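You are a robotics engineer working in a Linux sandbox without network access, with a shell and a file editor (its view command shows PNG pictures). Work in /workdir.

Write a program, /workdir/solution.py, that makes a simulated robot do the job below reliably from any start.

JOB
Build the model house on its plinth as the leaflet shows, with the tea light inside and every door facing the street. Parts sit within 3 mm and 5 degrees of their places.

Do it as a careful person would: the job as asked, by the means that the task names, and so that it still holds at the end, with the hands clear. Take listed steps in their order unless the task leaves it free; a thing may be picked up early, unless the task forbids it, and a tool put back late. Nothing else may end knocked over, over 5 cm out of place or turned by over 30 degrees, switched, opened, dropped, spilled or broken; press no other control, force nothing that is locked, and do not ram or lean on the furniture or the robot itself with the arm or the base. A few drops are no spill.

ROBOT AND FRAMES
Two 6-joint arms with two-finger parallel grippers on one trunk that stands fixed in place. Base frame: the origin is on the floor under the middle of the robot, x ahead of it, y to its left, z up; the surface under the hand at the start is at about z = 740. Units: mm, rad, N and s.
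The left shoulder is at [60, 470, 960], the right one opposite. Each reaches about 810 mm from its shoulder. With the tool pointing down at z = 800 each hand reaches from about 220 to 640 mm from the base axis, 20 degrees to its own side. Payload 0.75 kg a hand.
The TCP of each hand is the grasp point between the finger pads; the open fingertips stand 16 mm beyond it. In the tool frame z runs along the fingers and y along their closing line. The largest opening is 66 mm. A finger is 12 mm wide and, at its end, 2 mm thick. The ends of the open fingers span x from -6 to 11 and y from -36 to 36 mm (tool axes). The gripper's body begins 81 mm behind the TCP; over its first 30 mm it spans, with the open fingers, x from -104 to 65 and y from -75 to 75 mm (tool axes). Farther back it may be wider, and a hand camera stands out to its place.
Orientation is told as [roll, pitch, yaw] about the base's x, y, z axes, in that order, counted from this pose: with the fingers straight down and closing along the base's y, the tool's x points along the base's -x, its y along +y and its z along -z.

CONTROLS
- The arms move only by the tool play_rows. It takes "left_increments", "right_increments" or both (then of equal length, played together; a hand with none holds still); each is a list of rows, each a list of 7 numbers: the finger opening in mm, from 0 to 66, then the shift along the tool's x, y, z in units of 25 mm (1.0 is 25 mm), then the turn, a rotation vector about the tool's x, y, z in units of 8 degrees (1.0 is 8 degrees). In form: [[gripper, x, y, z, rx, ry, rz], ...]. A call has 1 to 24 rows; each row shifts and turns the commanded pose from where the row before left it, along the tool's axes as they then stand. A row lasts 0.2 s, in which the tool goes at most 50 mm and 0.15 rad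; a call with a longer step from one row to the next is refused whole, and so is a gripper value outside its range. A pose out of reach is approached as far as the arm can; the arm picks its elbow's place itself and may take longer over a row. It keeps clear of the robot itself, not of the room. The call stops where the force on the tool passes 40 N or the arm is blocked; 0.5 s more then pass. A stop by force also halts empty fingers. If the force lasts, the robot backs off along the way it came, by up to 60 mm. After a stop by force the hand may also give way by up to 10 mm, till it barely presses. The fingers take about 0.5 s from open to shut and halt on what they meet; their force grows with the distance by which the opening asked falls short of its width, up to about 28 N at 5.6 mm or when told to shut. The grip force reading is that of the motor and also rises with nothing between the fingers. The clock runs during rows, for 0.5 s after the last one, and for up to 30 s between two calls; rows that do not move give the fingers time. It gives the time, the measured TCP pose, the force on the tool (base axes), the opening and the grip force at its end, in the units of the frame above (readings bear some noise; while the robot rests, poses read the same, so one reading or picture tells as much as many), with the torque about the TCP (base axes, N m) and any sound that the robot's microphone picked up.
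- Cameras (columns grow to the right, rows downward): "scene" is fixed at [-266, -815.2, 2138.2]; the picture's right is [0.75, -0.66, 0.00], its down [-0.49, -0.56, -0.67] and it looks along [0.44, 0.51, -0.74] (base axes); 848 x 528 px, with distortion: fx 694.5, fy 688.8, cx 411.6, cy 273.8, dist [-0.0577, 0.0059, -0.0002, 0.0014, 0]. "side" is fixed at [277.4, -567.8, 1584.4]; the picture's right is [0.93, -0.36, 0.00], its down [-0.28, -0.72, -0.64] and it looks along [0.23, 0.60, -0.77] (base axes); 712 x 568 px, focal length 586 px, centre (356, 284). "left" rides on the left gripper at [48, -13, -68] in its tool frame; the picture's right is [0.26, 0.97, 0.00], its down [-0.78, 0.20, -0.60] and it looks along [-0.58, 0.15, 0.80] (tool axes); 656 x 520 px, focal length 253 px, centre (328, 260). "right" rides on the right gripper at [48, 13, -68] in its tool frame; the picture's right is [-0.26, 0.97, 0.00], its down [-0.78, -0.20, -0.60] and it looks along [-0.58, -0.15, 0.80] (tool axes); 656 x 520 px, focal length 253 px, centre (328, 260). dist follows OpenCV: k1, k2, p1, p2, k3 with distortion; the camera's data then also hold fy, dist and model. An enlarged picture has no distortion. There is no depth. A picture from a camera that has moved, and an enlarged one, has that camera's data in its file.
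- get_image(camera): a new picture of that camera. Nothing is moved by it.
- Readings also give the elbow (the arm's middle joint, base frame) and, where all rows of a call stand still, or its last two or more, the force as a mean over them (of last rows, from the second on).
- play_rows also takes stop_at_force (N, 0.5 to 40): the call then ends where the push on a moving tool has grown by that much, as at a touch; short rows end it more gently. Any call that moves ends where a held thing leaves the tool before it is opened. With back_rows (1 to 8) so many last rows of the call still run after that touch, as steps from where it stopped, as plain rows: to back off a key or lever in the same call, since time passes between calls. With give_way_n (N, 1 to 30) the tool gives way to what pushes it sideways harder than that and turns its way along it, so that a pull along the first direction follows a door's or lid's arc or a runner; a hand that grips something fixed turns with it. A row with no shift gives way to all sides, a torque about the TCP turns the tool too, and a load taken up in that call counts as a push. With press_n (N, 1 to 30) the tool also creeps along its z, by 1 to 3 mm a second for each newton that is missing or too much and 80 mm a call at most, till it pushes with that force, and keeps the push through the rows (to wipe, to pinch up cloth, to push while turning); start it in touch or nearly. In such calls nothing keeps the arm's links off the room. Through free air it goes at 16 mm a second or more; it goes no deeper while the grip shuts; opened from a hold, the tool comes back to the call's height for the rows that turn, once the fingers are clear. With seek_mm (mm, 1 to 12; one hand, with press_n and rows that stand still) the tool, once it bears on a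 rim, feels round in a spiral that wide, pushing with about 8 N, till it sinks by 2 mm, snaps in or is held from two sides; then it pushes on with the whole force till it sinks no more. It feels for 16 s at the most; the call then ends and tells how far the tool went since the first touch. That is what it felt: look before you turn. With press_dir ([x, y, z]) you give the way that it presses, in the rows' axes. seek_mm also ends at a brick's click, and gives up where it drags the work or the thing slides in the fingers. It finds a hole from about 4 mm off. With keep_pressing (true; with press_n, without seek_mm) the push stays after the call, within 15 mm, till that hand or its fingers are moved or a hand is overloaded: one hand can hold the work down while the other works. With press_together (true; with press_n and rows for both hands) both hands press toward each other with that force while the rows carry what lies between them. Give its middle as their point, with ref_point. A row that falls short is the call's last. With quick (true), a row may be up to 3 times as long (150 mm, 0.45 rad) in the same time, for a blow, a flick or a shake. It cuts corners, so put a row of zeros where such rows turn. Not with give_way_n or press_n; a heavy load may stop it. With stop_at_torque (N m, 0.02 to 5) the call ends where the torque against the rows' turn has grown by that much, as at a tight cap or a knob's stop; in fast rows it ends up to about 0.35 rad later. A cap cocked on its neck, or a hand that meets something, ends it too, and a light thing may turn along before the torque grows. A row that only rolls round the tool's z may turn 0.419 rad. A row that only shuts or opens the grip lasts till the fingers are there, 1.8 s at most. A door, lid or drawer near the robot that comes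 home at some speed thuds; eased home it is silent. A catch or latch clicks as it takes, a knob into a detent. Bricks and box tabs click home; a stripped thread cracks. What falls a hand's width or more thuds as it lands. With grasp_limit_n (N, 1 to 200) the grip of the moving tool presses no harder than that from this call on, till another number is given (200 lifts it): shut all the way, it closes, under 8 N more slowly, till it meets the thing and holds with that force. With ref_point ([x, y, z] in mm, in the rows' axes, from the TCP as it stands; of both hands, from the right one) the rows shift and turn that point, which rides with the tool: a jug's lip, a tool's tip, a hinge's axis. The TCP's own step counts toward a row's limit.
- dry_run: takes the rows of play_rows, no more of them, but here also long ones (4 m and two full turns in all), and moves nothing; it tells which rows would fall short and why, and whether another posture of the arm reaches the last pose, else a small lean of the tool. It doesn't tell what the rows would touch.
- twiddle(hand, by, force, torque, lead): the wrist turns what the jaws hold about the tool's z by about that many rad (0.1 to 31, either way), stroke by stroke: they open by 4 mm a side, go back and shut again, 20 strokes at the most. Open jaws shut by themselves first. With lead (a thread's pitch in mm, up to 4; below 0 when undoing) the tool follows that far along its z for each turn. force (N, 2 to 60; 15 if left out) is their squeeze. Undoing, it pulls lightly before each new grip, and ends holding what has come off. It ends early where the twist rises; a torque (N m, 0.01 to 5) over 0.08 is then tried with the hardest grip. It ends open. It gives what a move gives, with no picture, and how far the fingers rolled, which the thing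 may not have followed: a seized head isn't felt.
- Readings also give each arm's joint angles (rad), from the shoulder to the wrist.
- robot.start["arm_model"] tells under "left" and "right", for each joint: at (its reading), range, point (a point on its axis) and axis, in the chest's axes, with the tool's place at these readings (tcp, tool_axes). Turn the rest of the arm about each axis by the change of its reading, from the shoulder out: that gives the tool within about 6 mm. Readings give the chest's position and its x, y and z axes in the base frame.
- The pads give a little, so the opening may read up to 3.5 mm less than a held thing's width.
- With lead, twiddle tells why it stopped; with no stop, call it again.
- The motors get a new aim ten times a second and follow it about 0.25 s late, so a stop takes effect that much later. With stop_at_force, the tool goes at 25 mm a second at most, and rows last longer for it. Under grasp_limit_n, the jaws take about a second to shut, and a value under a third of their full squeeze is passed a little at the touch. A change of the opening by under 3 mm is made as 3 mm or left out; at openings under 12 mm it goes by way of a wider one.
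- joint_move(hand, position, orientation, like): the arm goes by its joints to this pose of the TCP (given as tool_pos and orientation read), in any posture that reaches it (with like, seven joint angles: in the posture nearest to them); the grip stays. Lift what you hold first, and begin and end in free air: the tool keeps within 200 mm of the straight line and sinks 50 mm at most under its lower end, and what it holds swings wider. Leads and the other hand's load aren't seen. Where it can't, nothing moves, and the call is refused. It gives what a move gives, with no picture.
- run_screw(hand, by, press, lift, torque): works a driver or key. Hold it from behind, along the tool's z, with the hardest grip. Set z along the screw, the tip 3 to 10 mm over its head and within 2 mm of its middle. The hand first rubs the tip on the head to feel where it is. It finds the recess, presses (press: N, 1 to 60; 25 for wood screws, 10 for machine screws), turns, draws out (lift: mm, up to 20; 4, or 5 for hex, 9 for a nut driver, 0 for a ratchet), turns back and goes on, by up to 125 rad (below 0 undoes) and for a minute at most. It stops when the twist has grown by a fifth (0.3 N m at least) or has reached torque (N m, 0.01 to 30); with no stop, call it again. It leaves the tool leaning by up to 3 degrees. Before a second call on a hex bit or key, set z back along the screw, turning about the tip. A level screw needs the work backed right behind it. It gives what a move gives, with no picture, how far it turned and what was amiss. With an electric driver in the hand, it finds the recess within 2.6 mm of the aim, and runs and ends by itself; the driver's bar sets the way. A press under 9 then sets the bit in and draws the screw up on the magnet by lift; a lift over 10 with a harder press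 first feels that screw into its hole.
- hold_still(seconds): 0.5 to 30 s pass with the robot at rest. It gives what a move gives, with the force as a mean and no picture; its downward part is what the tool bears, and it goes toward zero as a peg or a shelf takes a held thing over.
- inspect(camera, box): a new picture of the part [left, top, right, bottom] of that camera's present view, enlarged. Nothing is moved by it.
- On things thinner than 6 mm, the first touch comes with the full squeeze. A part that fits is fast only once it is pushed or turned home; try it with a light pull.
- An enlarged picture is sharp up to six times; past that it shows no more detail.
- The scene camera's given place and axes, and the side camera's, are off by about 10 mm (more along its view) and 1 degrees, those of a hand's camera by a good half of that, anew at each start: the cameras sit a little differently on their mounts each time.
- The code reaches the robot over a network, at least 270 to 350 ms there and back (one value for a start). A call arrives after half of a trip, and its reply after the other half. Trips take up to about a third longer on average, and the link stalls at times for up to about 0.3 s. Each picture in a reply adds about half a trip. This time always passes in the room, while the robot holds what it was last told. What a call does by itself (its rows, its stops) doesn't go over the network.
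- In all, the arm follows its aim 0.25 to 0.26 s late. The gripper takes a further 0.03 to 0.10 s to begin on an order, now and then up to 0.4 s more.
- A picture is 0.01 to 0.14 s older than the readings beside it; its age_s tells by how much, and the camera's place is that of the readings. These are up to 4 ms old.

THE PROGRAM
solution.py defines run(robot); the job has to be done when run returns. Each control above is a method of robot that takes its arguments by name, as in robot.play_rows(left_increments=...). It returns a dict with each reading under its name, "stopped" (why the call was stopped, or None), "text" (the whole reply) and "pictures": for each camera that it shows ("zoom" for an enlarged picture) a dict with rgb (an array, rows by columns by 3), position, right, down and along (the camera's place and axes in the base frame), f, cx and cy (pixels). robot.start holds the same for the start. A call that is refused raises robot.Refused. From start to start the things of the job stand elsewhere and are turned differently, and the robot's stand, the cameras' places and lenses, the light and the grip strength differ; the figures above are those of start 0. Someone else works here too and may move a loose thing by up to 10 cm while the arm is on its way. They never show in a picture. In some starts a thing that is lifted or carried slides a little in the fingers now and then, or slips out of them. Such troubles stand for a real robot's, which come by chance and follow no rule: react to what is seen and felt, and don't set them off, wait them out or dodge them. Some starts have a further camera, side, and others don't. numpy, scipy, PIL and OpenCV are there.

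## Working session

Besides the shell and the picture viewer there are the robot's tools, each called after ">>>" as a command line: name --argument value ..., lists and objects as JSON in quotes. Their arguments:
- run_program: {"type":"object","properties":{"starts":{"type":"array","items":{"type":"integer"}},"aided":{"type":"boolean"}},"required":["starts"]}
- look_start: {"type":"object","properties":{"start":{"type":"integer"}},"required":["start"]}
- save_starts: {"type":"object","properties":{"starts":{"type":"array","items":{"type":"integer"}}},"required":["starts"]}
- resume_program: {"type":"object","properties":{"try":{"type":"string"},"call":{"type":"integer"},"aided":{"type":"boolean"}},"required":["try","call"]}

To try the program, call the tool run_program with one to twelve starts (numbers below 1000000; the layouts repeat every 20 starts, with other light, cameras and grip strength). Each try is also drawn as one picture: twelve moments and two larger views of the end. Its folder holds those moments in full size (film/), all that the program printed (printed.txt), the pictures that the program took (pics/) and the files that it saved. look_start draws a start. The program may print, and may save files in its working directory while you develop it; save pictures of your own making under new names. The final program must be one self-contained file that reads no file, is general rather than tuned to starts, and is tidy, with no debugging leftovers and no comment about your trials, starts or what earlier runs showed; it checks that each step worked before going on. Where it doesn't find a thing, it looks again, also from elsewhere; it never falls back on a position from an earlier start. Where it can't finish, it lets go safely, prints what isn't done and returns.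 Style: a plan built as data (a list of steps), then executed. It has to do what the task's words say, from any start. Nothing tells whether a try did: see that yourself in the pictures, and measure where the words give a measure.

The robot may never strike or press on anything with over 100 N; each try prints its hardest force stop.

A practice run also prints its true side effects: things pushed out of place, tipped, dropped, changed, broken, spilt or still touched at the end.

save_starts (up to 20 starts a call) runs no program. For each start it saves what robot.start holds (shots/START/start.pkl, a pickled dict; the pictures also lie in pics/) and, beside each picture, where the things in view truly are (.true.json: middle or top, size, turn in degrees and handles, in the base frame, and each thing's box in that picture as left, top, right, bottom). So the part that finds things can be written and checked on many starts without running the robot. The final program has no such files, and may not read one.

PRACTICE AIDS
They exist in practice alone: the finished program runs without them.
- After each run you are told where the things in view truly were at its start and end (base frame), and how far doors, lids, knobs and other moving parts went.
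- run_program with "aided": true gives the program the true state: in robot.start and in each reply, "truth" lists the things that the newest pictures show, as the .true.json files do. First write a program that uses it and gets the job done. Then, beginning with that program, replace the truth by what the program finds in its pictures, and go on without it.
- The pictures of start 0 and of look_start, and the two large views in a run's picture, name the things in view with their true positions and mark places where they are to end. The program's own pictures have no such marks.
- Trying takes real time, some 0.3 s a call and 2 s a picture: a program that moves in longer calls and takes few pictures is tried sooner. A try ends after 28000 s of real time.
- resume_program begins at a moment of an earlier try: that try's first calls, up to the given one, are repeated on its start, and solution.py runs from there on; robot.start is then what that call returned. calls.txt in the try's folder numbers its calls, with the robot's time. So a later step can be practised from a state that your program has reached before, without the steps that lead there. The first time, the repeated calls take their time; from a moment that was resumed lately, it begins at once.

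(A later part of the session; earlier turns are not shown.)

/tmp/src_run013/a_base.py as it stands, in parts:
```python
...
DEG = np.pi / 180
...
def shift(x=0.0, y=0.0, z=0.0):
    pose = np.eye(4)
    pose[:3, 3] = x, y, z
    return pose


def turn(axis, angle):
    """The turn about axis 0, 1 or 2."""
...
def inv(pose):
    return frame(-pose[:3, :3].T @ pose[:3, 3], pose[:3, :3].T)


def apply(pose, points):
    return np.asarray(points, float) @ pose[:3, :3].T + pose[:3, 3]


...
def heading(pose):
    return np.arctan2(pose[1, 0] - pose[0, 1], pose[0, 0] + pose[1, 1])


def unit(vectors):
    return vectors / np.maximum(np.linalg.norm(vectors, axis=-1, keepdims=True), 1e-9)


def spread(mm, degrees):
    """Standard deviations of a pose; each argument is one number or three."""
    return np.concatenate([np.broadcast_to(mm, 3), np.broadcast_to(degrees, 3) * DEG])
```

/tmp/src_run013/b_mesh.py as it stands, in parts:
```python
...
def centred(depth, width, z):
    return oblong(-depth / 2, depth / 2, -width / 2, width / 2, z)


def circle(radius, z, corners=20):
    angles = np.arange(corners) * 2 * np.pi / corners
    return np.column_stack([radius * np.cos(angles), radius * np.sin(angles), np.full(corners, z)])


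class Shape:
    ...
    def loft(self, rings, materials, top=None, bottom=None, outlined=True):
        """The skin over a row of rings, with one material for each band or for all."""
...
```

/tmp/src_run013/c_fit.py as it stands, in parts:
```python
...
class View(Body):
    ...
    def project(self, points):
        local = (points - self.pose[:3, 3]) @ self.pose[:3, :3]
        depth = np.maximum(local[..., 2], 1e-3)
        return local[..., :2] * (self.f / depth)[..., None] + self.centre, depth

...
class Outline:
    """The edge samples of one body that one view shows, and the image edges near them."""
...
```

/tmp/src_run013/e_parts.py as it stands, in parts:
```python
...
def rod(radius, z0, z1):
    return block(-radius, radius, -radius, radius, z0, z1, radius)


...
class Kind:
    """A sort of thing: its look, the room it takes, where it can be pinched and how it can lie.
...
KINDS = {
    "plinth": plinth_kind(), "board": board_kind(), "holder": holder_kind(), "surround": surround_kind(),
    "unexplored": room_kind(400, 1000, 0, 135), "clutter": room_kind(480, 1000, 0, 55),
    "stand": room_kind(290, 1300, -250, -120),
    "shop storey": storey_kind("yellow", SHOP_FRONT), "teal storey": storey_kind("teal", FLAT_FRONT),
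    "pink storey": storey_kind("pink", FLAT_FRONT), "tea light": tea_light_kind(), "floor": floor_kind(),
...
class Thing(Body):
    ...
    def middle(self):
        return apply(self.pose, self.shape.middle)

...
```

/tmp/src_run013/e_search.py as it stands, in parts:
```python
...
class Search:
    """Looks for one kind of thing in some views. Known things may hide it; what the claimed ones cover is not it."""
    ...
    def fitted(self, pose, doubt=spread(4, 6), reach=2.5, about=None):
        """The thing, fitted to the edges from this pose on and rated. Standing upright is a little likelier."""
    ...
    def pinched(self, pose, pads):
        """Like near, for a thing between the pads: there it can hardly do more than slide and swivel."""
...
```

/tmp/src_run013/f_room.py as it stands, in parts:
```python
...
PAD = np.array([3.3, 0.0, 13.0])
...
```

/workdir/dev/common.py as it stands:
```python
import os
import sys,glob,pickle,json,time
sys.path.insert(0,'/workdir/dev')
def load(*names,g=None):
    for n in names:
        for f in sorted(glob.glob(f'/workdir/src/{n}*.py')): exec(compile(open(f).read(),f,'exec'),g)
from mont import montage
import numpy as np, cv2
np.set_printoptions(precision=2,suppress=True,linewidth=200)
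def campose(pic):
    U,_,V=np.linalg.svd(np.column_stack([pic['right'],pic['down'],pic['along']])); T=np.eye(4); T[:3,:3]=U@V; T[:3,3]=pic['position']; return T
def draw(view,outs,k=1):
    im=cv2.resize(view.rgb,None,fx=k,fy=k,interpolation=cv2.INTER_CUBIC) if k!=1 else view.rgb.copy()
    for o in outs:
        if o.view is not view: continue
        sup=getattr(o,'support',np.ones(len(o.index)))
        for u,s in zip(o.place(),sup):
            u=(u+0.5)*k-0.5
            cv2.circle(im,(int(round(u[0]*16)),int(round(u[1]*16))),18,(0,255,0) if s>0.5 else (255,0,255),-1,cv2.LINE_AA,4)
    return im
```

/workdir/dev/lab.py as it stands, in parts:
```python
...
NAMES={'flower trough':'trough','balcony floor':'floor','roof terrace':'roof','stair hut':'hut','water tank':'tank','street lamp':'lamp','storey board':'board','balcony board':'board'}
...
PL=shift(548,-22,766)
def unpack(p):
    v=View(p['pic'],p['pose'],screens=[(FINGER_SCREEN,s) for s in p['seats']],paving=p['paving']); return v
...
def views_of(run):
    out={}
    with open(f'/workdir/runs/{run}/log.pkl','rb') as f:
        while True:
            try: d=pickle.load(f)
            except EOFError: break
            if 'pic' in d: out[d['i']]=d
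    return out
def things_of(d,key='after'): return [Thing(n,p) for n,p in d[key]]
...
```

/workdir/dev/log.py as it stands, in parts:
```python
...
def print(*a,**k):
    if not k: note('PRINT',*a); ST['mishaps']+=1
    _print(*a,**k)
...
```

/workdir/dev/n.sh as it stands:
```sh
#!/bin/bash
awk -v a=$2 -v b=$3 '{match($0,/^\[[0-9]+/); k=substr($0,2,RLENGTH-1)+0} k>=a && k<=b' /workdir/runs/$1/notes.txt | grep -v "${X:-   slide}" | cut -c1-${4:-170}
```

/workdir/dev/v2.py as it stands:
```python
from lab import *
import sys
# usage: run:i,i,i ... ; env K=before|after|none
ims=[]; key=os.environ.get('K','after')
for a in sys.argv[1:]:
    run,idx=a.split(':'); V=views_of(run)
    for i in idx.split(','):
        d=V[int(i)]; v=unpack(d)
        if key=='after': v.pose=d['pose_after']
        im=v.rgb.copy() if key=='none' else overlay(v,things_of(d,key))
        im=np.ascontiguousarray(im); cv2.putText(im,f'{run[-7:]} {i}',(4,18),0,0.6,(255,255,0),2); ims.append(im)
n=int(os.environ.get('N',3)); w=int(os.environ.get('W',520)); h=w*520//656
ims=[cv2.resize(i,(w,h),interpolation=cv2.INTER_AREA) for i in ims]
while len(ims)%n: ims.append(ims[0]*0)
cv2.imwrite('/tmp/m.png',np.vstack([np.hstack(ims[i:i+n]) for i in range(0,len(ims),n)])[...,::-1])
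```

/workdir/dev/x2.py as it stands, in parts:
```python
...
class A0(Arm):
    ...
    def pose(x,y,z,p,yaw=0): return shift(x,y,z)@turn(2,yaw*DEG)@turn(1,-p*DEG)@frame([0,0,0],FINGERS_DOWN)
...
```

View /tmp/m.png

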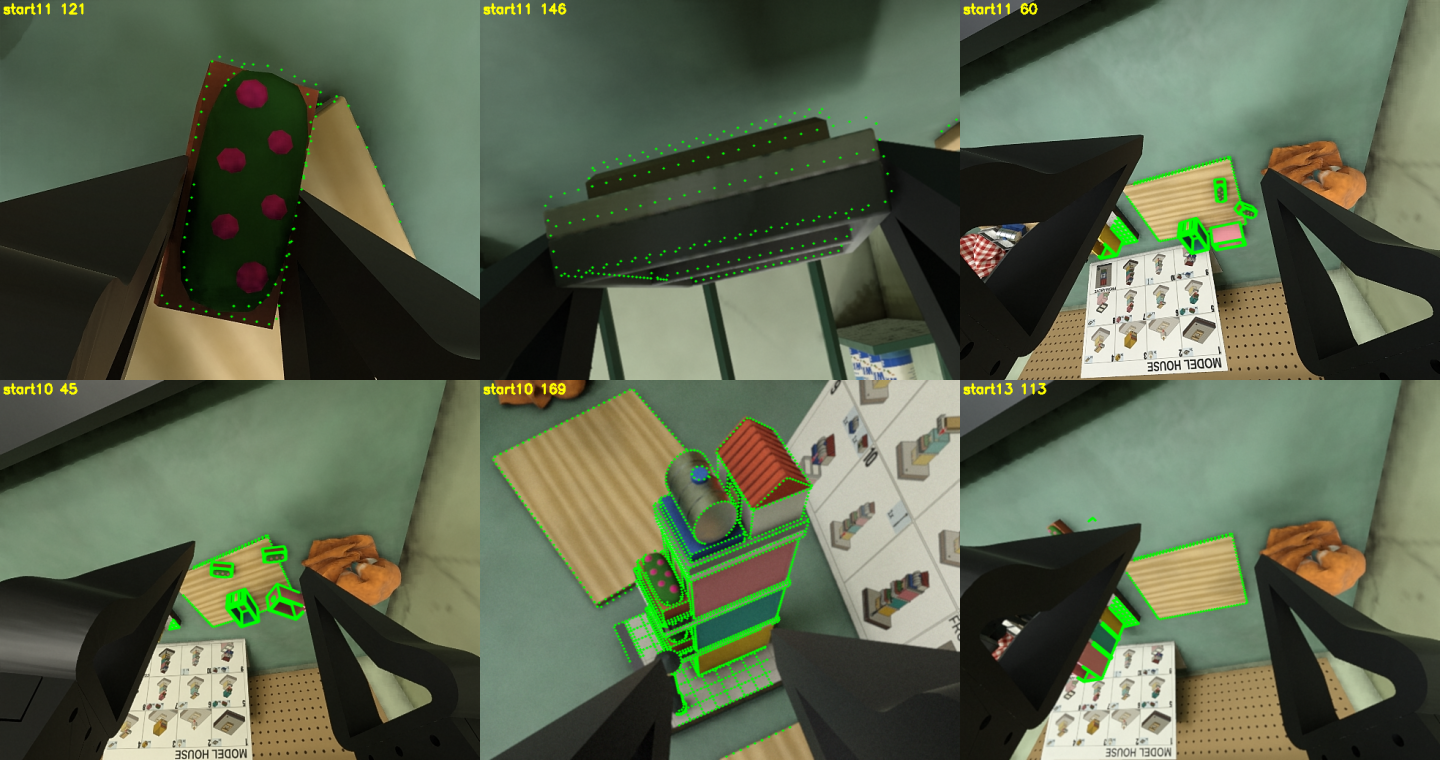

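```bash
cd /workdir && X=zzz dev/n.sh 013_start11 62 72 200 | sed 's/   slide//'; X=zzz dev/n.sh 013_start11 101 150 200 | sed 's/   slide//' | cut -c6-; python3 - <<'EOF'
import sys; sys.path.insert(0,'dev')
from lab import *
V=views_of('013_start11')
for i in list(range(23,40)):
    d=V[i]; t=[t for t in d['truth'] if t['name']=='tea light']
    W=PL@inv(d['before'][0][1]); me=[Thing(n,W@p) for n,p in d['after'] if n=='tea light']
    if t and me: print(i,d['hand'],t[0]['centre'],t[0].get('tilt'),me[0].middle, np.degrees(me[0].pose[:2,2]))
EOF
```

```text
[62 214s]  view23 hand tea light 0.96/0.78 slid [-0.2  0.1  0.4] [ 0.  -1.2  0. ]
[62 214s]   support [0. 0. 0.] [0. 0. 0.] reckoned [0.1 0.1 0.3] [-0. -0.  0.]
[63 218s]  [  0.    2.7 -10.2] miss [ 0.8 -1.2  4.3] [-0.2 -0.2 -0.2] F [13.3, -13.5, -4.4] lag [  2.1  30.5 -23.2  -5.7  20.5  10.5]
[64 220s]  [-0.8  1.2 -8.3] miss [-0.6  0.1 -1.3] [ 0.1 -0.  -0.4] F [-1.2, 1.7, 3.5] lag [  1.7  -0.5 -14.9  -6.7  12.8  14.9]
[65 222s]  [ 0.6 -0.1 -5. ] miss [-0.2 -1.2  1.3] [-0.4 -0.2 -0.2] F [-4.6, 5.3, 3.2] lag [ 1.1 -4.2  0.9 -5.9  5.3 10.3]
[66 223s]  [ 0.2  1.2 -4.5] miss [ 1.2 -0.6  3.1] [-0.3 -0.3  0.1] F [-12.4, 14.3, 4.2] lag [ 2.3 -3.4 -6.9 -2.3 14.1  6.7]
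[67 224s]  [-1.2  0.6 -3.1] miss [ 1.3 -0.8  3.2] [-0.3 -0.4  0.1] F [-1.8, 2.0, 5.9] lag [  1.1  -3.3 -12.4   1.8  12.6   2.7]
[67 224s]   pressed [ 1.3 -0.8  2.2]
[68 226s]  [-1.4  0.7 -0.5] miss [ 1.4 -0.9  1. ] [-0.3 -0.2  0.3] F [-2.1, 1.3, 0.9] lag [  1.5  18.3 -20.8   1.2  16.    0.1]
[69 228s]  [-1.4  0.9 -0.5] miss [ 0.8 -1.8  1.2] [-0.6 -0.   0.2] F [9.3, -12.2, -5.9] lag [  2.2  34.4 -25.6  -9.   13.1   6.6]
[70 229s]  [-0.8  1.8 -0.5] miss [ 0.1 -1.2 -0.2] [-0.4  0.1  0.2] F [13.5, -14.4, -5.2] lag [  1.5  34.4 -22.7  -9.6  14.3   8. ]
[72 232s]   fingers 41.0 -> 41.0
321s]  view32 hand tea light 0.85/0.73 slid [-0.3 -0.2  0.9] [ 0.2 -0.8 -0.3]
321s]   support [0. 0. 0.] [0. 0. 0.] reckoned [0.2 0.5 0. ] [0. 0. 0.]
323s]  [ 0.8  2.7 -8.1] miss [-1.1  0.3  0. ] [ 0.  -0.   0.1] F [-8.8, -9.1, 4.0] lag [  5.2  -2.4  -6.4  20.4   7.8 -18.5]
324s]  [ 1.1 -0.3 -4. ] miss [-1.1  0.2  0.2] [-0.2  0.1  0.4] F [-6.1, -7.7, 4.9] lag [  4.7  -4.7  -4.1  25.9   4.9 -29.3]
326s]  [ 1.1 -0.2  0. ] miss [-1.   0.3 -0.9] [-0.1  0.1  0.3] F [-4.3, -5.3, 3.2] lag [  0.   -3.3  -3.3  24.2   2.8 -27. ]
327s]  [ 1.  -0.3  0. ] miss [-0.5  0.3  0.1] [-0.1  0.   0.2] F [-7.3, -8.3, 4.1] lag [  0.2  -4.   -4.4  26.1   4.2 -29.5]
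329s]  [ 0.5 -0.3 -5. ] miss [0.1 0.9 2. ] [ 0.1 -0.   0.1] F [-4.3, -5.2, 5.0] lag [  0.1  -5.9  -6.8  30.1   5.2 -32.4]
330s]  [-0.1 -0.9 -5. ] miss [1.3 2.  4.8] [ 0.5 -0.6  0.2] F [-2.2, -2.1, 6.3] lag [  0.   -8.9 -11.6  10.8   0.4 -14.1]
330s]   pressed [1.3 2.  4.8]
335s]  view33 hand tea light 0.85/0.74 slid [-0.1 -0.1  0.2] [ 0.2  0.  -0.3]
335s]   support [0. 0. 0.] [0. 0. 0.] reckoned [ 0.2  0.4 -0.1] [ 0.  0. -0.]
338s]  [  0.9  -0.1 -10.5] miss [-0.3 -1.2 -0.2] [-0.3  0.  -0.2] F [-7.8, -8.8, 4.6] lag [  5.3  -2.7  -4.5  19.4   9.8 -17.2]
339s]  [ 0.3  1.2 -3.8] miss [ 0.3  0.5 -0.7] [-0.1  0.  -0. ] F [-7.7, -7.7, 5.1] lag [  5.3   1.6 -11.3  25.6   8.3 -24.1]
341s]  [-0.3 -0.5 -5. ] miss [0.1 1.1 2.2] [0.2 0.  0.1] F [-0.2, 0.8, 5.1] lag [  0.3  -4.2 -20.8  29.3   5.7 -26.6]
342s]  [-0.1 -1.1 -5. ] miss [1.6 1.9 4.9] [ 0.3 -0.3  0.2] F [0.0, -0.6, 3.9] lag [  0.   -5.4 -19.3  27.    5.8 -28.9]
342s]   pressed [1.6 1.9 5. ]
347s]  view34 hand tea light 0.87/0.75 slid [-0.   0.   0.1] [-0.  0.  0.]
347s]   support [0. 0. 0.] [0. 0. 0.] reckoned [-0.   0.6 -0.1] [0. 0. 0.]
350s]  [  2.1  -0.3 -11.5] miss [ 0.1 -1.1 -0.4] [-0.3  0.  -0. ] F [-7.8, -8.3, 5.4] lag [  4.3  -1.5  -7.2  22.2   7.6 -21.6]
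352s]  [-0.1  1.1 -3.6] miss [ 0.7 -0.7 -0.2] [-0.3  0.  -0.2] F [-7.0, -9.3, 4.9] lag [  0.5   1.6 -14.2  28.3  13.5 -27.8]
354s]  [-0.7  0.7  0. ] miss [0.8 0.2 0.1] [-0. -0. -0.] F [9.1, 10.2, -6.7] lag [ -0.5  31.8 -26.5  26.6   9.5 -25.9]
356s]  [-0.8 -0.2 -5. ] miss [-0.5  0.2  2.2] [-0.   0.1  0.3] F [-2.7, -3.4, 4.3] lag [ -5.1  -6.4 -11.1  33.7   6.  -36. ]
357s]  [ 0.5 -0.2 -5. ] miss [0.7 2.  4.4] [ 0.2 -0.1  0.2] F [-6.0, -7.8, 6.4] lag [ -4.2  -4.2 -17.9  41.1   9.2 -42.4]
357s]   pressed [0.7 2.  4.9]
362s]  view35 hand tea light 0.88/0.75 slid [ 0.1  0.  -0.2] [ 0.  -0.1 -0. ]
362s]   support [0. 0. 0.] [0. 0. 0.] reckoned [0.1 0.3 0. ] [ 0.  0. -0.]
365s]  [  1.    1.4 -11.5] miss [ 0.3 -1.9  1.5] [-0.2 -0.3  0.1] F [-6.1, -7.1, 4.6] lag [ -2.5  -6.1  -2.5  18.    2.9 -22.2]
366s]  [-0.3  1.9 -5.5] miss [ 0.3 -1.9 -0.1] [-0.2 -0.2 -0.1] F [-6.9, -9.4, 4.3] lag [ -5.9  -4.6  -2.1  13.6   6.  -16.3]
367s]  [-0.3  1.9  0. ] miss [-0.2 -0.3 -1.2] [ 0.2  0.3 -0.2] F [-7.2, -9.7, 4.0] lag [ -6.2  -1.7  -6.9  28.3   4.7 -23.5]
369s]  [ 0.2  0.3 -5. ] miss [0.4 0.5 2.6] [ 0.3 -0.1 -0. ] F [-3.5, -3.2, 6.6] lag [ -6.1  -7.2 -13.5  25.1   3.5 -22.6]
370s]  [-0.4 -0.5 -5. ] miss [1.3 1.3 4.8] [ 0.4 -0.2 -0.1] F [-6.1, -8.7, 6.2] lag [ -1.4  -8.6 -18.1  30.3   5.3 -27.9]
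370s]   pressed [1.3 1.3 4.6]
375s]  view36 hand tea light 0.85/0.75 slid [ 0.1  0.1 -0.2] [-0.1  0.1  0.1]
375s]   support [0. 0. 0.] [0. 0. 0.] reckoned [0.1 0.5 0.1] [ 0.  0. -0.]
378s]  [  0.1  -0.2 -12.1] miss [1.4 0.5 4. ] [ 0.2 -0.2  0.4] F [-2.0, -2.3, 3.9] lag [  0.6  -6.6  -9.8  28.    1.8 -30.7]
380s]  [-1.4 -0.5 -8. ] miss [0.  0.1 0.2] [0.1 0.2 0.1] F [-5.0, -7.6, 4.2] lag [ -7.6  -3.4 -12.3  36.2   4.9 -35.1]
381s]  [-0.  -0.1 -5. ] miss [1.  0.8 1.7] [ 0.1 -0.3  0.1] F [1.8, 0.5, 3.8] lag [ -7.1  -3.5 -20.5  23.1   4.  -24.2]
383s]  [-1.  -0.8 -5. ] miss [0.6 1.6 4.4] [ 0.2 -0.4  0.4] F [-2.8, -4.0, 5.6] lag [ -2.2  -9.9 -15.9  27.2   1.8 -32.1]
383s]   pressed [0.6 1.6 4.8]
387s]  view37 hand tea light 0.88/0.73 slid [-0.1 -0.1  0.2] [ 0.1  0.2 -0.1]
387s]   support [0. 0. 0.] [0. 0. 0.] reckoned [0.1 0.5 0.1] [ 0.  0. -0.]
390s]  [  1.9  -0.4 -10.3] miss [-0.5  0.4  1.1] [-0.3  0.   0.3] F [-2.6, -1.6, 4.2] lag [  3.7  -5.2 -14.6  32.2   7.8 -34.5]
392s]  [ 0.5 -0.4 -5.1] miss [0.2 0.9 1.6] [ 0.1 -0.2 -0. ] F [-1.0, -0.2, 4.1] lag [  4.4  -5.5 -14.9  22.9   7.2 -21.1]
393s]  [-0.2 -0.9 -0.6] miss [-0.8  0.9 -0.7] [0.3 0.2 0. ] F [-1.8, -0.4, -0.4] lag [  4.4   9.8 -11.8  30.5   3.7 -24.2]
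394s]  [ 0.8 -0.9  0. ] miss [-0.7  0.9  0.1] [ 0.3  0.2 -0.1] F [1.4, 2.3, -1.5] lag [  4.5  10.3 -13.9  34.7   3.4 -24.9]
396s]  [ 0.7 -0.9  0. ] miss [-0.6  0.8  0.1] [ 0.3  0.2 -0.1] F [1.3, 2.6, -0.8] lag [  4.4  10.  -13.2  37.    2.5 -25.3]
23 left [570.0, -24.0, 808.0] 1 [570.57 -24.77 806.98] [ 0.89 -0.35]
24 left [570.0, -23.0, 786.0] 12 [570.29 -22.72 787.18] [-0.09  0.32]
25 left [570.0, -23.0, 786.0] 12 [570.33 -22.86 786.61] [-0.09 11.1 ]
26 left [570.0, -23.0, 786.0] 12 [570.33 -22.86 786.61] [-0.09 11.1 ]
27 left [570.0, -23.0, 786.0] 12 [570.33 -22.86 786.61] [-0.09 11.1 ]
28 right [570.0, -23.0, 786.0] 12 [570.33 -22.86 786.61] [-0.09 11.1 ]
29 left [570.0, -23.0, 786.0] 12 [570.33 -22.86 786.61] [-0.09 11.1 ]
30 right [570.0, -23.0, 786.0] 12 [570.36 -22.69 786.67] [-0.3 11.2]
31 right [571.0, -21.0, 828.0] 11 [572.11 -20.23 827.99] [-0.48 11.22]
32 right [568.0, -25.0, 805.0] 1 [569.36 -24.47 804.87] [-0.58  0.8 ]
33 right [567.0, -22.0, 807.0] 1 [569.25 -21.9  807.23] [-0.17  0.21]
34 right [567.0, -22.0, 808.0] 1 [569.09 -21.75 808.28] [ 0.   -0.05]
35 right [567.0, -23.0, 808.0] 1 [569.19 -22.36 808.27] [-0.14  0.3 ]
36 right [567.0, -22.0, 809.0] 1 [569.1  -21.91 808.85] [-0.01 -0.03]
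37 right [567.0, -23.0, 807.0] 1 [568.44 -22.58 807.01] [0.3  0.36]
38 right [570.0, -22.0, 784.0] 0 [573.11 -21.21 787.25] [-0.55 -0.06]
39 right [570.0, -22.0, 784.0] 0 [570.2  -22.   784.25] [0. 0.]
```

```bash
cd /workdir && K=after N=3 W=600 python3 dev/v2.py 013_start11:34,23 013_start0:151; cat > dev/h2.py <<'EOF'
from lab import *
import collections
# in-hand estimate vs truth, at the house
E=collections.defaultdict(list)
for run in sorted(glob.glob('runs/'+sys.argv[1]+'*')):
    V=views_of(run.split('/')[-1]); last=None
    for i,d in V.items():
        if not d['held']: last=None; continue
        W=PL@inv(d['before'][0][1]); n,p=d['after'][-1]; me=Thing(n,W@p)
        mid=me.shape.middle.copy()
        if n=='floor': mid[2]=11.75
        c=apply(me.pose,mid)
        if abs(c[1]+22)>60 or c[0]<480: continue
        t=[t for t in d['truth'] if NAMES.get(t['name'],t['name'])==n and np.linalg.norm(t['centre']-c)<8]
        if t and last is None: e=c-t[0]['centre']; last=1; E[n].append(f"{run[14:]}{d['hand'][0]}({e[0]:.1f} {e[1]:.1f} {e[2]:.1f})")
for n in E: print(n,*E[n])
EOF
python3 dev/h2.py 013
```

```text
tea light 0l(0.1 -0.7 -1.3) 10l(-0.1 0.1 -1.8) 11l(0.6 -0.8 -1.0) 11r(1.1 0.8 -0.0) 13r(1.7 0.0 0.5) 15l(1.2 -0.6 -0.3) 3l(0.6 -0.4 -1.5) 7l(0.2 -0.5 -1.4) 8l(0.2 0.2 -1.7)
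shop storey 0r(0.2 0.4 0.1) 10r(0.2 0.2 -0.5) 11r(0.1 0.7 -0.2) 13r(0.4 0.1 0.0) 15r(0.5 0.1 -0.3) 3r(0.1 0.6 -0.6) 7r(-0.2 -0.2 -0.2) 8r(0.6 -0.1 -0.1)
floor 0r(0.1 0.1 0.3) 0r(-0.4 0.7 0.0) 10r(-0.4 0.1 -0.3) 10r(-1.0 -0.0 0.8) 11r(0.7 0.1 0.3) 11r(-0.0 0.3 0.5) 13r(0.6 0.2 -0.1) 13r(-0.9 0.8 0.4) 15r(0.1 0.5 0.4) 15r(-0.2 0.3 0.2) 3r(-0.1 -0.2 0.5) 3r(-1.3 -0.3 0.9) 7r(0.1 0.1 0.1) 7r(-0.0 -0.3 -0.0) 8r(0.5 -0.1 0.3) 8r(1.1 0.8 0.0)
teal storey 0r(-0.1 0.7 0.2) 10r(0.0 0.0 -0.4) 11l(0.8 0.3 0.2) 13r(0.2 -0.2 0.3) 15r(0.1 -0.2 0.3) 3r(-0.1 0.6 0.4) 7r(-0.2 0.1 0.5) 8r(0.4 -0.3 0.6)
trough 0l(0.5 -0.3 -0.6) 0r(-0.4 -0.3 0.5) 10r(0.4 0.3 -0.0) 10r(1.1 0.7 0.2) 11l(-1.3 -0.6 1.2) 11r(1.3 -0.5 -0.2) 13l(0.4 0.2 -0.3) 13r(0.9 -0.2 0.6) 15l(1.6 -0.2 -0.6) 3r(-0.6 -0.4 0.1) 3l(-0.5 -0.1 0.9) 7l(1.0 0.1 -0.0) 7l(1.2 -0.6 -0.8) 8r(0.3 0.2 0.6) 8l(0.3 -0.2 0.8)
pink storey 0r(-0.1 -0.2 0.3) 10r(0.7 -0.5 0.8) 11r(1.0 0.1 0.9) 13r(0.5 -0.7 0.9) 3r(0.3 0.0 0.8) 7r(0.3 0.1 0.8) 8r(0.0 -0.6 1.1)
roof 0r(-1.1 1.0 0.4) 10r(1.4 0.4 0.7) 11r(1.6 -0.3 0.8) 13r(0.7 0.2 -0.1) 3r(0.3 -0.9 -0.8) 7r(-0.0 -1.0 0.7) 8r(-0.0 1.3 -0.2)
hut 0r(-1.0 -0.1 0.8) 10r(-0.3 0.0 1.0) 11r(0.4 -0.6 1.2) 13r(0.4 0.4 1.3) 3r(-0.3 -0.0 1.0) 7r(0.4 -0.5 0.7) 8r(0.2 0.3 0.9)
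tank 0r(-0.2 0.8 0.7) 10r(0.1 -0.3 -0.2) 11r(-0.9 -0.4 0.1) 13r(0.8 -0.0 0.1) 3r(-1.1 0.1 0.2) 7r(0.3 -0.3 0.3) 8r(-0.1 0.1 0.3)
lamp 0r(-0.5 0.2 -0.4) 10r(-0.3 0.6 -0.2) 11r(0.1 -0.2 -0.2) 13r(-0.3 -0.2 -0.5) 3r(-0.5 -4.6 1.8) 3r(-1.5 0.9 0.6) 3l(0.9 -0.2 -0.4) 3r(0.3 0.3 -0.1) 7r(-0.2 -0.1 -0.5) 8r(-0.1 -0.5 0.1)
```

View /tmp/m.png

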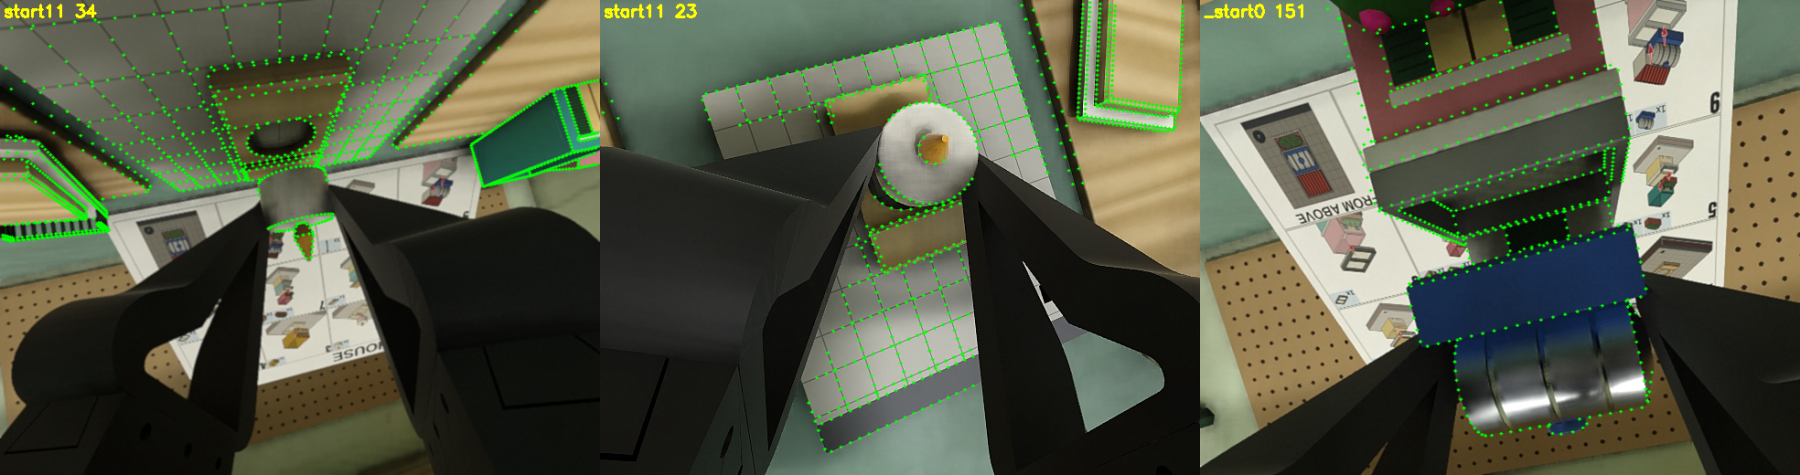

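```bash
cd /workdir && cat > dev/h3.py <<'EOF'
from lab import *
def tool_of(d,v): return v.pose@(d['seats'][0]+d['seats'][1]@np.diag([1.,-1,1,1]))/2
D=[]
for run in sorted(glob.glob('runs/013*')):
    V=views_of(run.split('/')[-1]); D+=[d for d in V.values() if d['held'] and d['after'][-1][0]=='tea light'][:3]
    if 'start3' in run: pickle.dump({i:d for i,d in V.items() if i>=163},open('/tmp/lamp3.pkl','wb'))
for r in 15,14.8,14.7,14.6:
  for h in 19.8,19.4:
    shape = Shape().loft([circle(r, 0.5, 24), circle(r, h, 24)], "white", top="white", bottom="white")
    shape.loft([circle(r, z, 10) for r, z in ((2, h), (4.4, 25.2), (0.7, 36))], "flame", top="flame")
    KINDS['tea light']=Kind(shape,[rod(15,0,20)],looks_round=True); E=[]
    for d in D:
        v=unpack(d); T=things_of(d); W=PL@inv(T[0].pose)
        x=Search('tea light',[v],T[:-1]).pinched(T[-1].pose,tool_of(d,v)@shift(*PAD)); t=[t for t in d['truth'] if t['name']=='tea light'][0]
        e=apply(W@x.pose,[0,0,18])-t['centre']; E.append([*e,e@unit(x.middle-v.pose[:3,3]),x.edges])
    print(r,h,np.mean(E,0),np.std(E,0))
EOF
python3 dev/h3.py
cat > dev/h4.py <<'EOF'
from lab import *
V=pickle.load(open('/tmp/lamp3.pkl','rb'))
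def peg(a,c):
    s=Shape(1.0).loft([centred(a-2*c,a-2*c,0),centred(a,a,c),centred(a,a,14)],'dark',bottom='dark').loft([circle(7.8,z,12) for z in(14,18)],'dark','dark','dark',False)
    KINDS['peg']=Kind(s,[rod(4,0,14)],turns=4)
for a,c in (7.4,1.2),(7.8,1.2),(7.8,1.6),(8.1,1.4):
    peg(a,c); out=[]; es=[]
    for i in 165,166,167,170,185,186,188,190,199,201,203,204,211,213:
        d=V.get(i)
        if not d or not d['held']: continue
        v=unpack(d); T=things_of(d); S=Search('peg',[v],T[:-1]); p=T[-1].pose
        R=[S.fitted(p@turn(2,y*DEG),spread(0.5,(0.3,0.3,6)),1.0,p) for y in range(-40,50,10)]; r=max(R,key=lambda r:r.edges)
        t=[t for t in d['truth'] if t['name']=='street lamp'][0]; err=(heading(PL@inv(T[0].pose)@r.pose)/DEG-t['yaw']+45)%90-45
        out.append(f"{i}:{err:.0f}({r.edges:.2f}/{R[4].edges:.2f})"); es.append(r.edges)
    print(a,c,np.mean(es).round(3),*out)
EOF
python3 dev/h4.py
```

```text
15 19.8 [ 0.59 -0.04 -0.97  1.41  0.79] [0.72 0.43 0.81 0.64 0.02]
15 19.4 [ 0.41 -0.05 -0.61  0.97  0.78] [0.52 0.34 0.86 0.64 0.02]
14.8 19.8 [ 0.39  0.01 -0.16  0.47  0.79] [0.59 0.33 0.62 0.75 0.02]
14.8 19.4 [0.26 0.01 0.16 0.09 0.78] [0.45 0.31 0.62 0.7  0.02]
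14.7 19.8 [0.3  0.03 0.21 0.02 0.79] [0.53 0.34 0.63 0.83 0.02]
14.7 19.4 [ 0.18  0.03  0.55 -0.36  0.79] [0.43 0.33 0.63 0.79 0.02]
14.6 19.8 [ 0.2   0.05  0.62 -0.45  0.79] [0.49 0.38 0.7  0.92 0.02]
14.6 19.4 [ 0.07  0.06  0.95 -0.83  0.78] [0.42 0.39 0.71 0.88 0.02]
7.4 1.2 0.755 165:2(0.76/0.73) 166:0(0.76/0.72) 167:-6(0.74/0.74) 170:-3(0.75/0.74) 185:-1(0.74/0.74) 186:1(0.77/0.77) 188:2(0.76/0.75) 190:3(0.75/0.75) 199:1(0.76/0.71) 201:2(0.76/0.63) 203:1(0.76/0.72) 204:2(0.80/0.72) 213:-2(0.72/0.61)
7.8 1.2 0.778 165:1(0.78/0.76) 166:-2(0.75/0.75) 167:1(0.76/0.76) 170:2(0.76/0.76) 185:-2(0.76/0.74) 186:-1(0.78/0.78) 188:-0(0.78/0.78) 190:2(0.80/0.80) 199:-0(0.80/0.76) 201:0(0.79/0.73) 203:2(0.79/0.76) 204:2(0.80/0.75) 213:-1(0.77/0.63)
7.8 1.6 0.764 165:1(0.78/0.75) 166:-2(0.75/0.75) 167:1(0.76/0.76) 170:1(0.76/0.76) 185:1(0.74/0.73) 186:-2(0.72/0.71) 188:-0(0.78/0.78) 190:1(0.76/0.76) 199:-0(0.77/0.74) 201:0(0.79/0.70) 203:2(0.78/0.75) 204:2(0.79/0.74) 213:-2(0.76/0.60)
8.1 1.4 0.771 165:0(0.77/0.75) 166:3(0.75/0.75) 167:1(0.76/0.76) 170:0(0.76/0.75) 185:-3(0.74/0.71) 186:-2(0.76/0.76) 188:-1(0.77/0.77) 190:1(0.79/0.76) 199:-12(0.78/0.71) 201:-11(0.78/0.75) 203:3(0.79/0.78) 204:11(0.79/0.77) 213:-1(0.78/0.56)
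```

```bash
cd /workdir && cat dev/fd4.py | head -30; cat > dev/h5.py <<'EOF'
from lab import *
D=[]
for run in sorted(glob.glob('runs/013*')):
    V=views_of(run.split('/')[-1]); ids=[i for i,d in V.items() if d['held'] and d['after'][-1][0]=='lamp']
    if ids: D.append((run[14:],[V[i] for i in range(ids[0]-5,ids[0]+2)]))
pickle.dump(D,open('/tmp/lamps.pkl','wb'))
ims=[]
for s,L in D[:4]:
    for d in (L[1],L[-1]):
        v=unpack(d); T=things_of(d); t=[t for t in T if t.name=='lamp'][0]; k=2.5 if d['held'] else 2
        c=v.project(apply(t.pose,[0,0,25 if d['held'] else 58]))[0]; im=draw(v,[Outline(v,t,T)],k); im=np.pad(im,((400,400),(400,400),(0,0)))
        x,y=(c*k+400).astype(int); ims.append(im[y-330:y+330,x-110:x+110])
cv2.imwrite('/tmp/m.png',np.hstack(ims)[...,::-1])
EOF
python3 dev/h5.py
```

```text
from fd3 import *
import fd3
def trough(D=21.4,W=46.4,H=22.5,c=1.6,ci=1.5,a=9.3,b=21.5,e=0.6,z1=27.3,s1=0.2,z2=30,s2=2.2,z3=31.5,s3=5.7):
    sh=Shape().loft([centred(D-2*ci,W-2*ci,0),centred(D,W,c),centred(D,W,H)],'clay',top='clay',bottom='clay'); ring=np.sign(circle(1,0,16))*np.abs(circle(1,0,16))**e
    return sh.loft([ring*[a-s,b-s,0]+[0,0,z] for s,z in ((0,H),(s1,z1),(s2,z2),(s3,z3))],'leaf',top='leaf')
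def both(shape,S,update=False):
    out=[]
    for s in S:
        if len(s)==5: out.append(fd3.score(shape,[s],update)[0])
        else:
            b=Body(shape,s[2],spread(3,4)); o=fit([s[1]],[b],s[3],1.2 if update else 0.6,0.2); out.append(np.concatenate([x.support for x in o]).mean() if o else 0)
            if update: s[2]=b.pose
    return np.array(out)
fd2.score=both
if __name__=='__main__':
    H=[list(s) for s in fd2.samples('trough',RUNS) if s[1].project(s[2][:3,3])[1]<130]; H=H[::len(H)//10]
    S=pairs('trough',limit=10)+H; f=trough
    P=fd2.tune(f,{k:p.default for k,p in inspect.signature(f).parameters.items()},S,(0.5,0.2),fixed=('ci',)); im=show(f(**P).finish(),S[1:5:2])
    for s in S[:10]:
        for v in s[1]: v.pose=v.expected; v.believe(spread(.6,.1))
        b=Body(f(**P).finish(),s[2],spread(3,5)); fit(s[1],[b],s[3],2,0.25); print(round(b.pose[2,3]-s[2][2,3],1),end=' ')
    cv2.imwrite('/tmp/m.png',np.vstack([im,fd2.show(f(**P).finish(),H,4)]))
```

View /tmp/m.png

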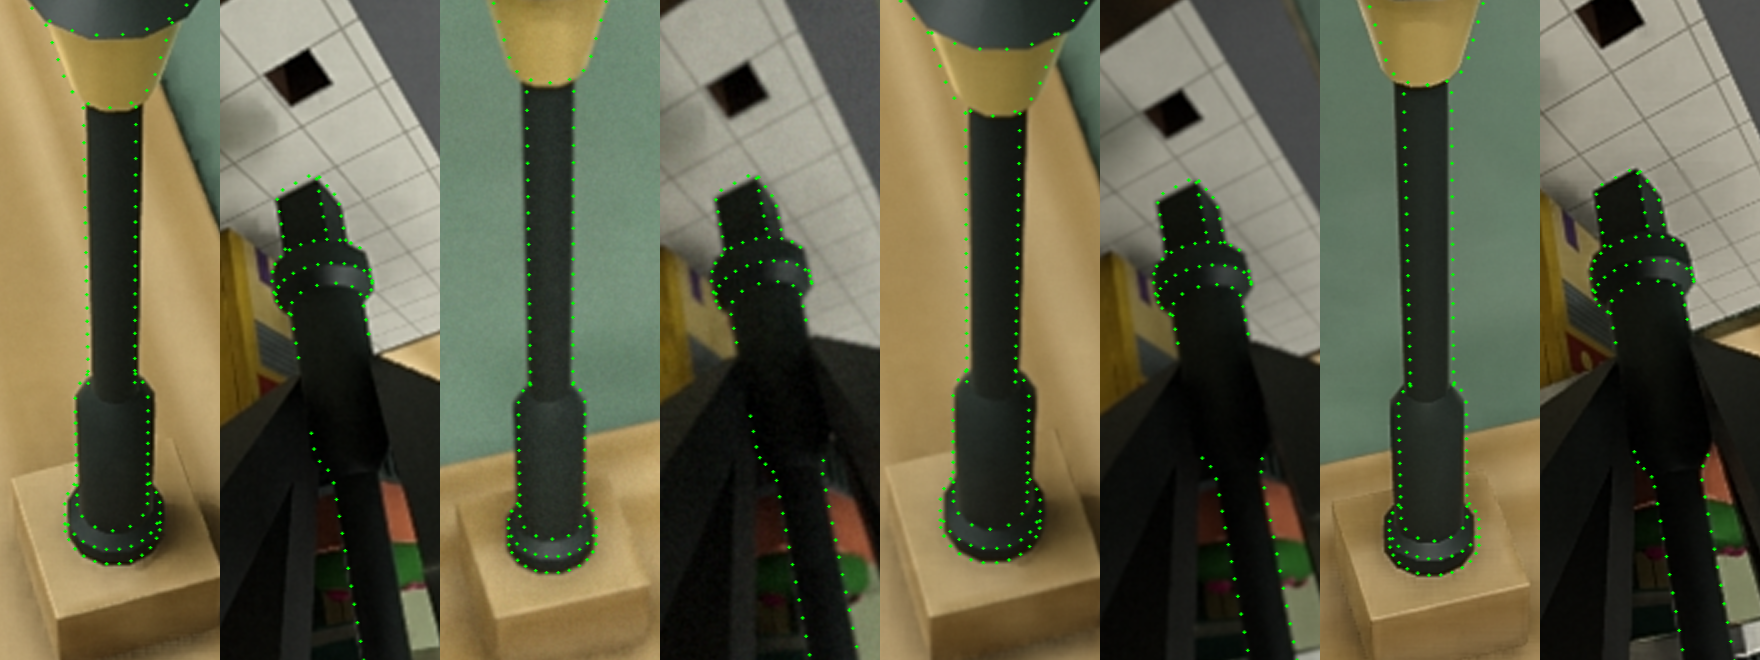

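```bash
cd /workdir && ls src dev runs | head -100 && wc -l src/*.py
```

```text
dev:
a1.py
build.py
c1.py
c2.py
c3.py
c4.py
c5.py
cal.pkl
col.npy
common.py
crop.py
d1.py
d2.py
d3.py
d4.py
d5.py
d6.py
d7.py
d8.py
d9.py
e1.py
e2.py
e3.py
e4.py
e5.py
e6.py
explib.py
f1.py
f2.py
faults.pkl
fd2.py
fd3.py
fd4.py
fitdims.py
g1.py
g2.py
g3.py
g4.py
h1.py
h2.py
h3.py
h4.py
h5.py
kin.py
l1.py
l2.py
l3.py
lab.pkl
lab.py
log.py
mont.py
mount.pkl
n.sh
n1.py
p1.py
p2.py
plinthcams.pkl
s1.py
s2.py
s3.py
s4.py
s5.py
scene12.pkl
scene5.pkl
shapes0.py
sum.py
t1.py
t2.py
v1.py
v2.py
v3.py
v4.py
x1.py
x1a.py
x1b.py
x2.py
x2a.py

runs:
002_start0
003_start0
004_start0
005_start0
005_start13
005_start8
006_start0
007_start0
007_start1
007_start2
007_start3
007_start4
007_start5
007_start6
007_start7
007_start8
007_start9
008_start1
008_start10
008_start11
    79 src/a_base.py
    55 src/a_colour.py
   138 src/b_mesh.py
   182 src/c_fit.py
   108 src/d_kin.py
   224 src/e_parts.py
   200 src/e_search.py
    66 src/f_room.py
   230 src/g_arm.py
   151 src/h_site.py
   157 src/i_plan.py
    21 src/j_steps.py
   382 src/k_build.py
  1993 total
```

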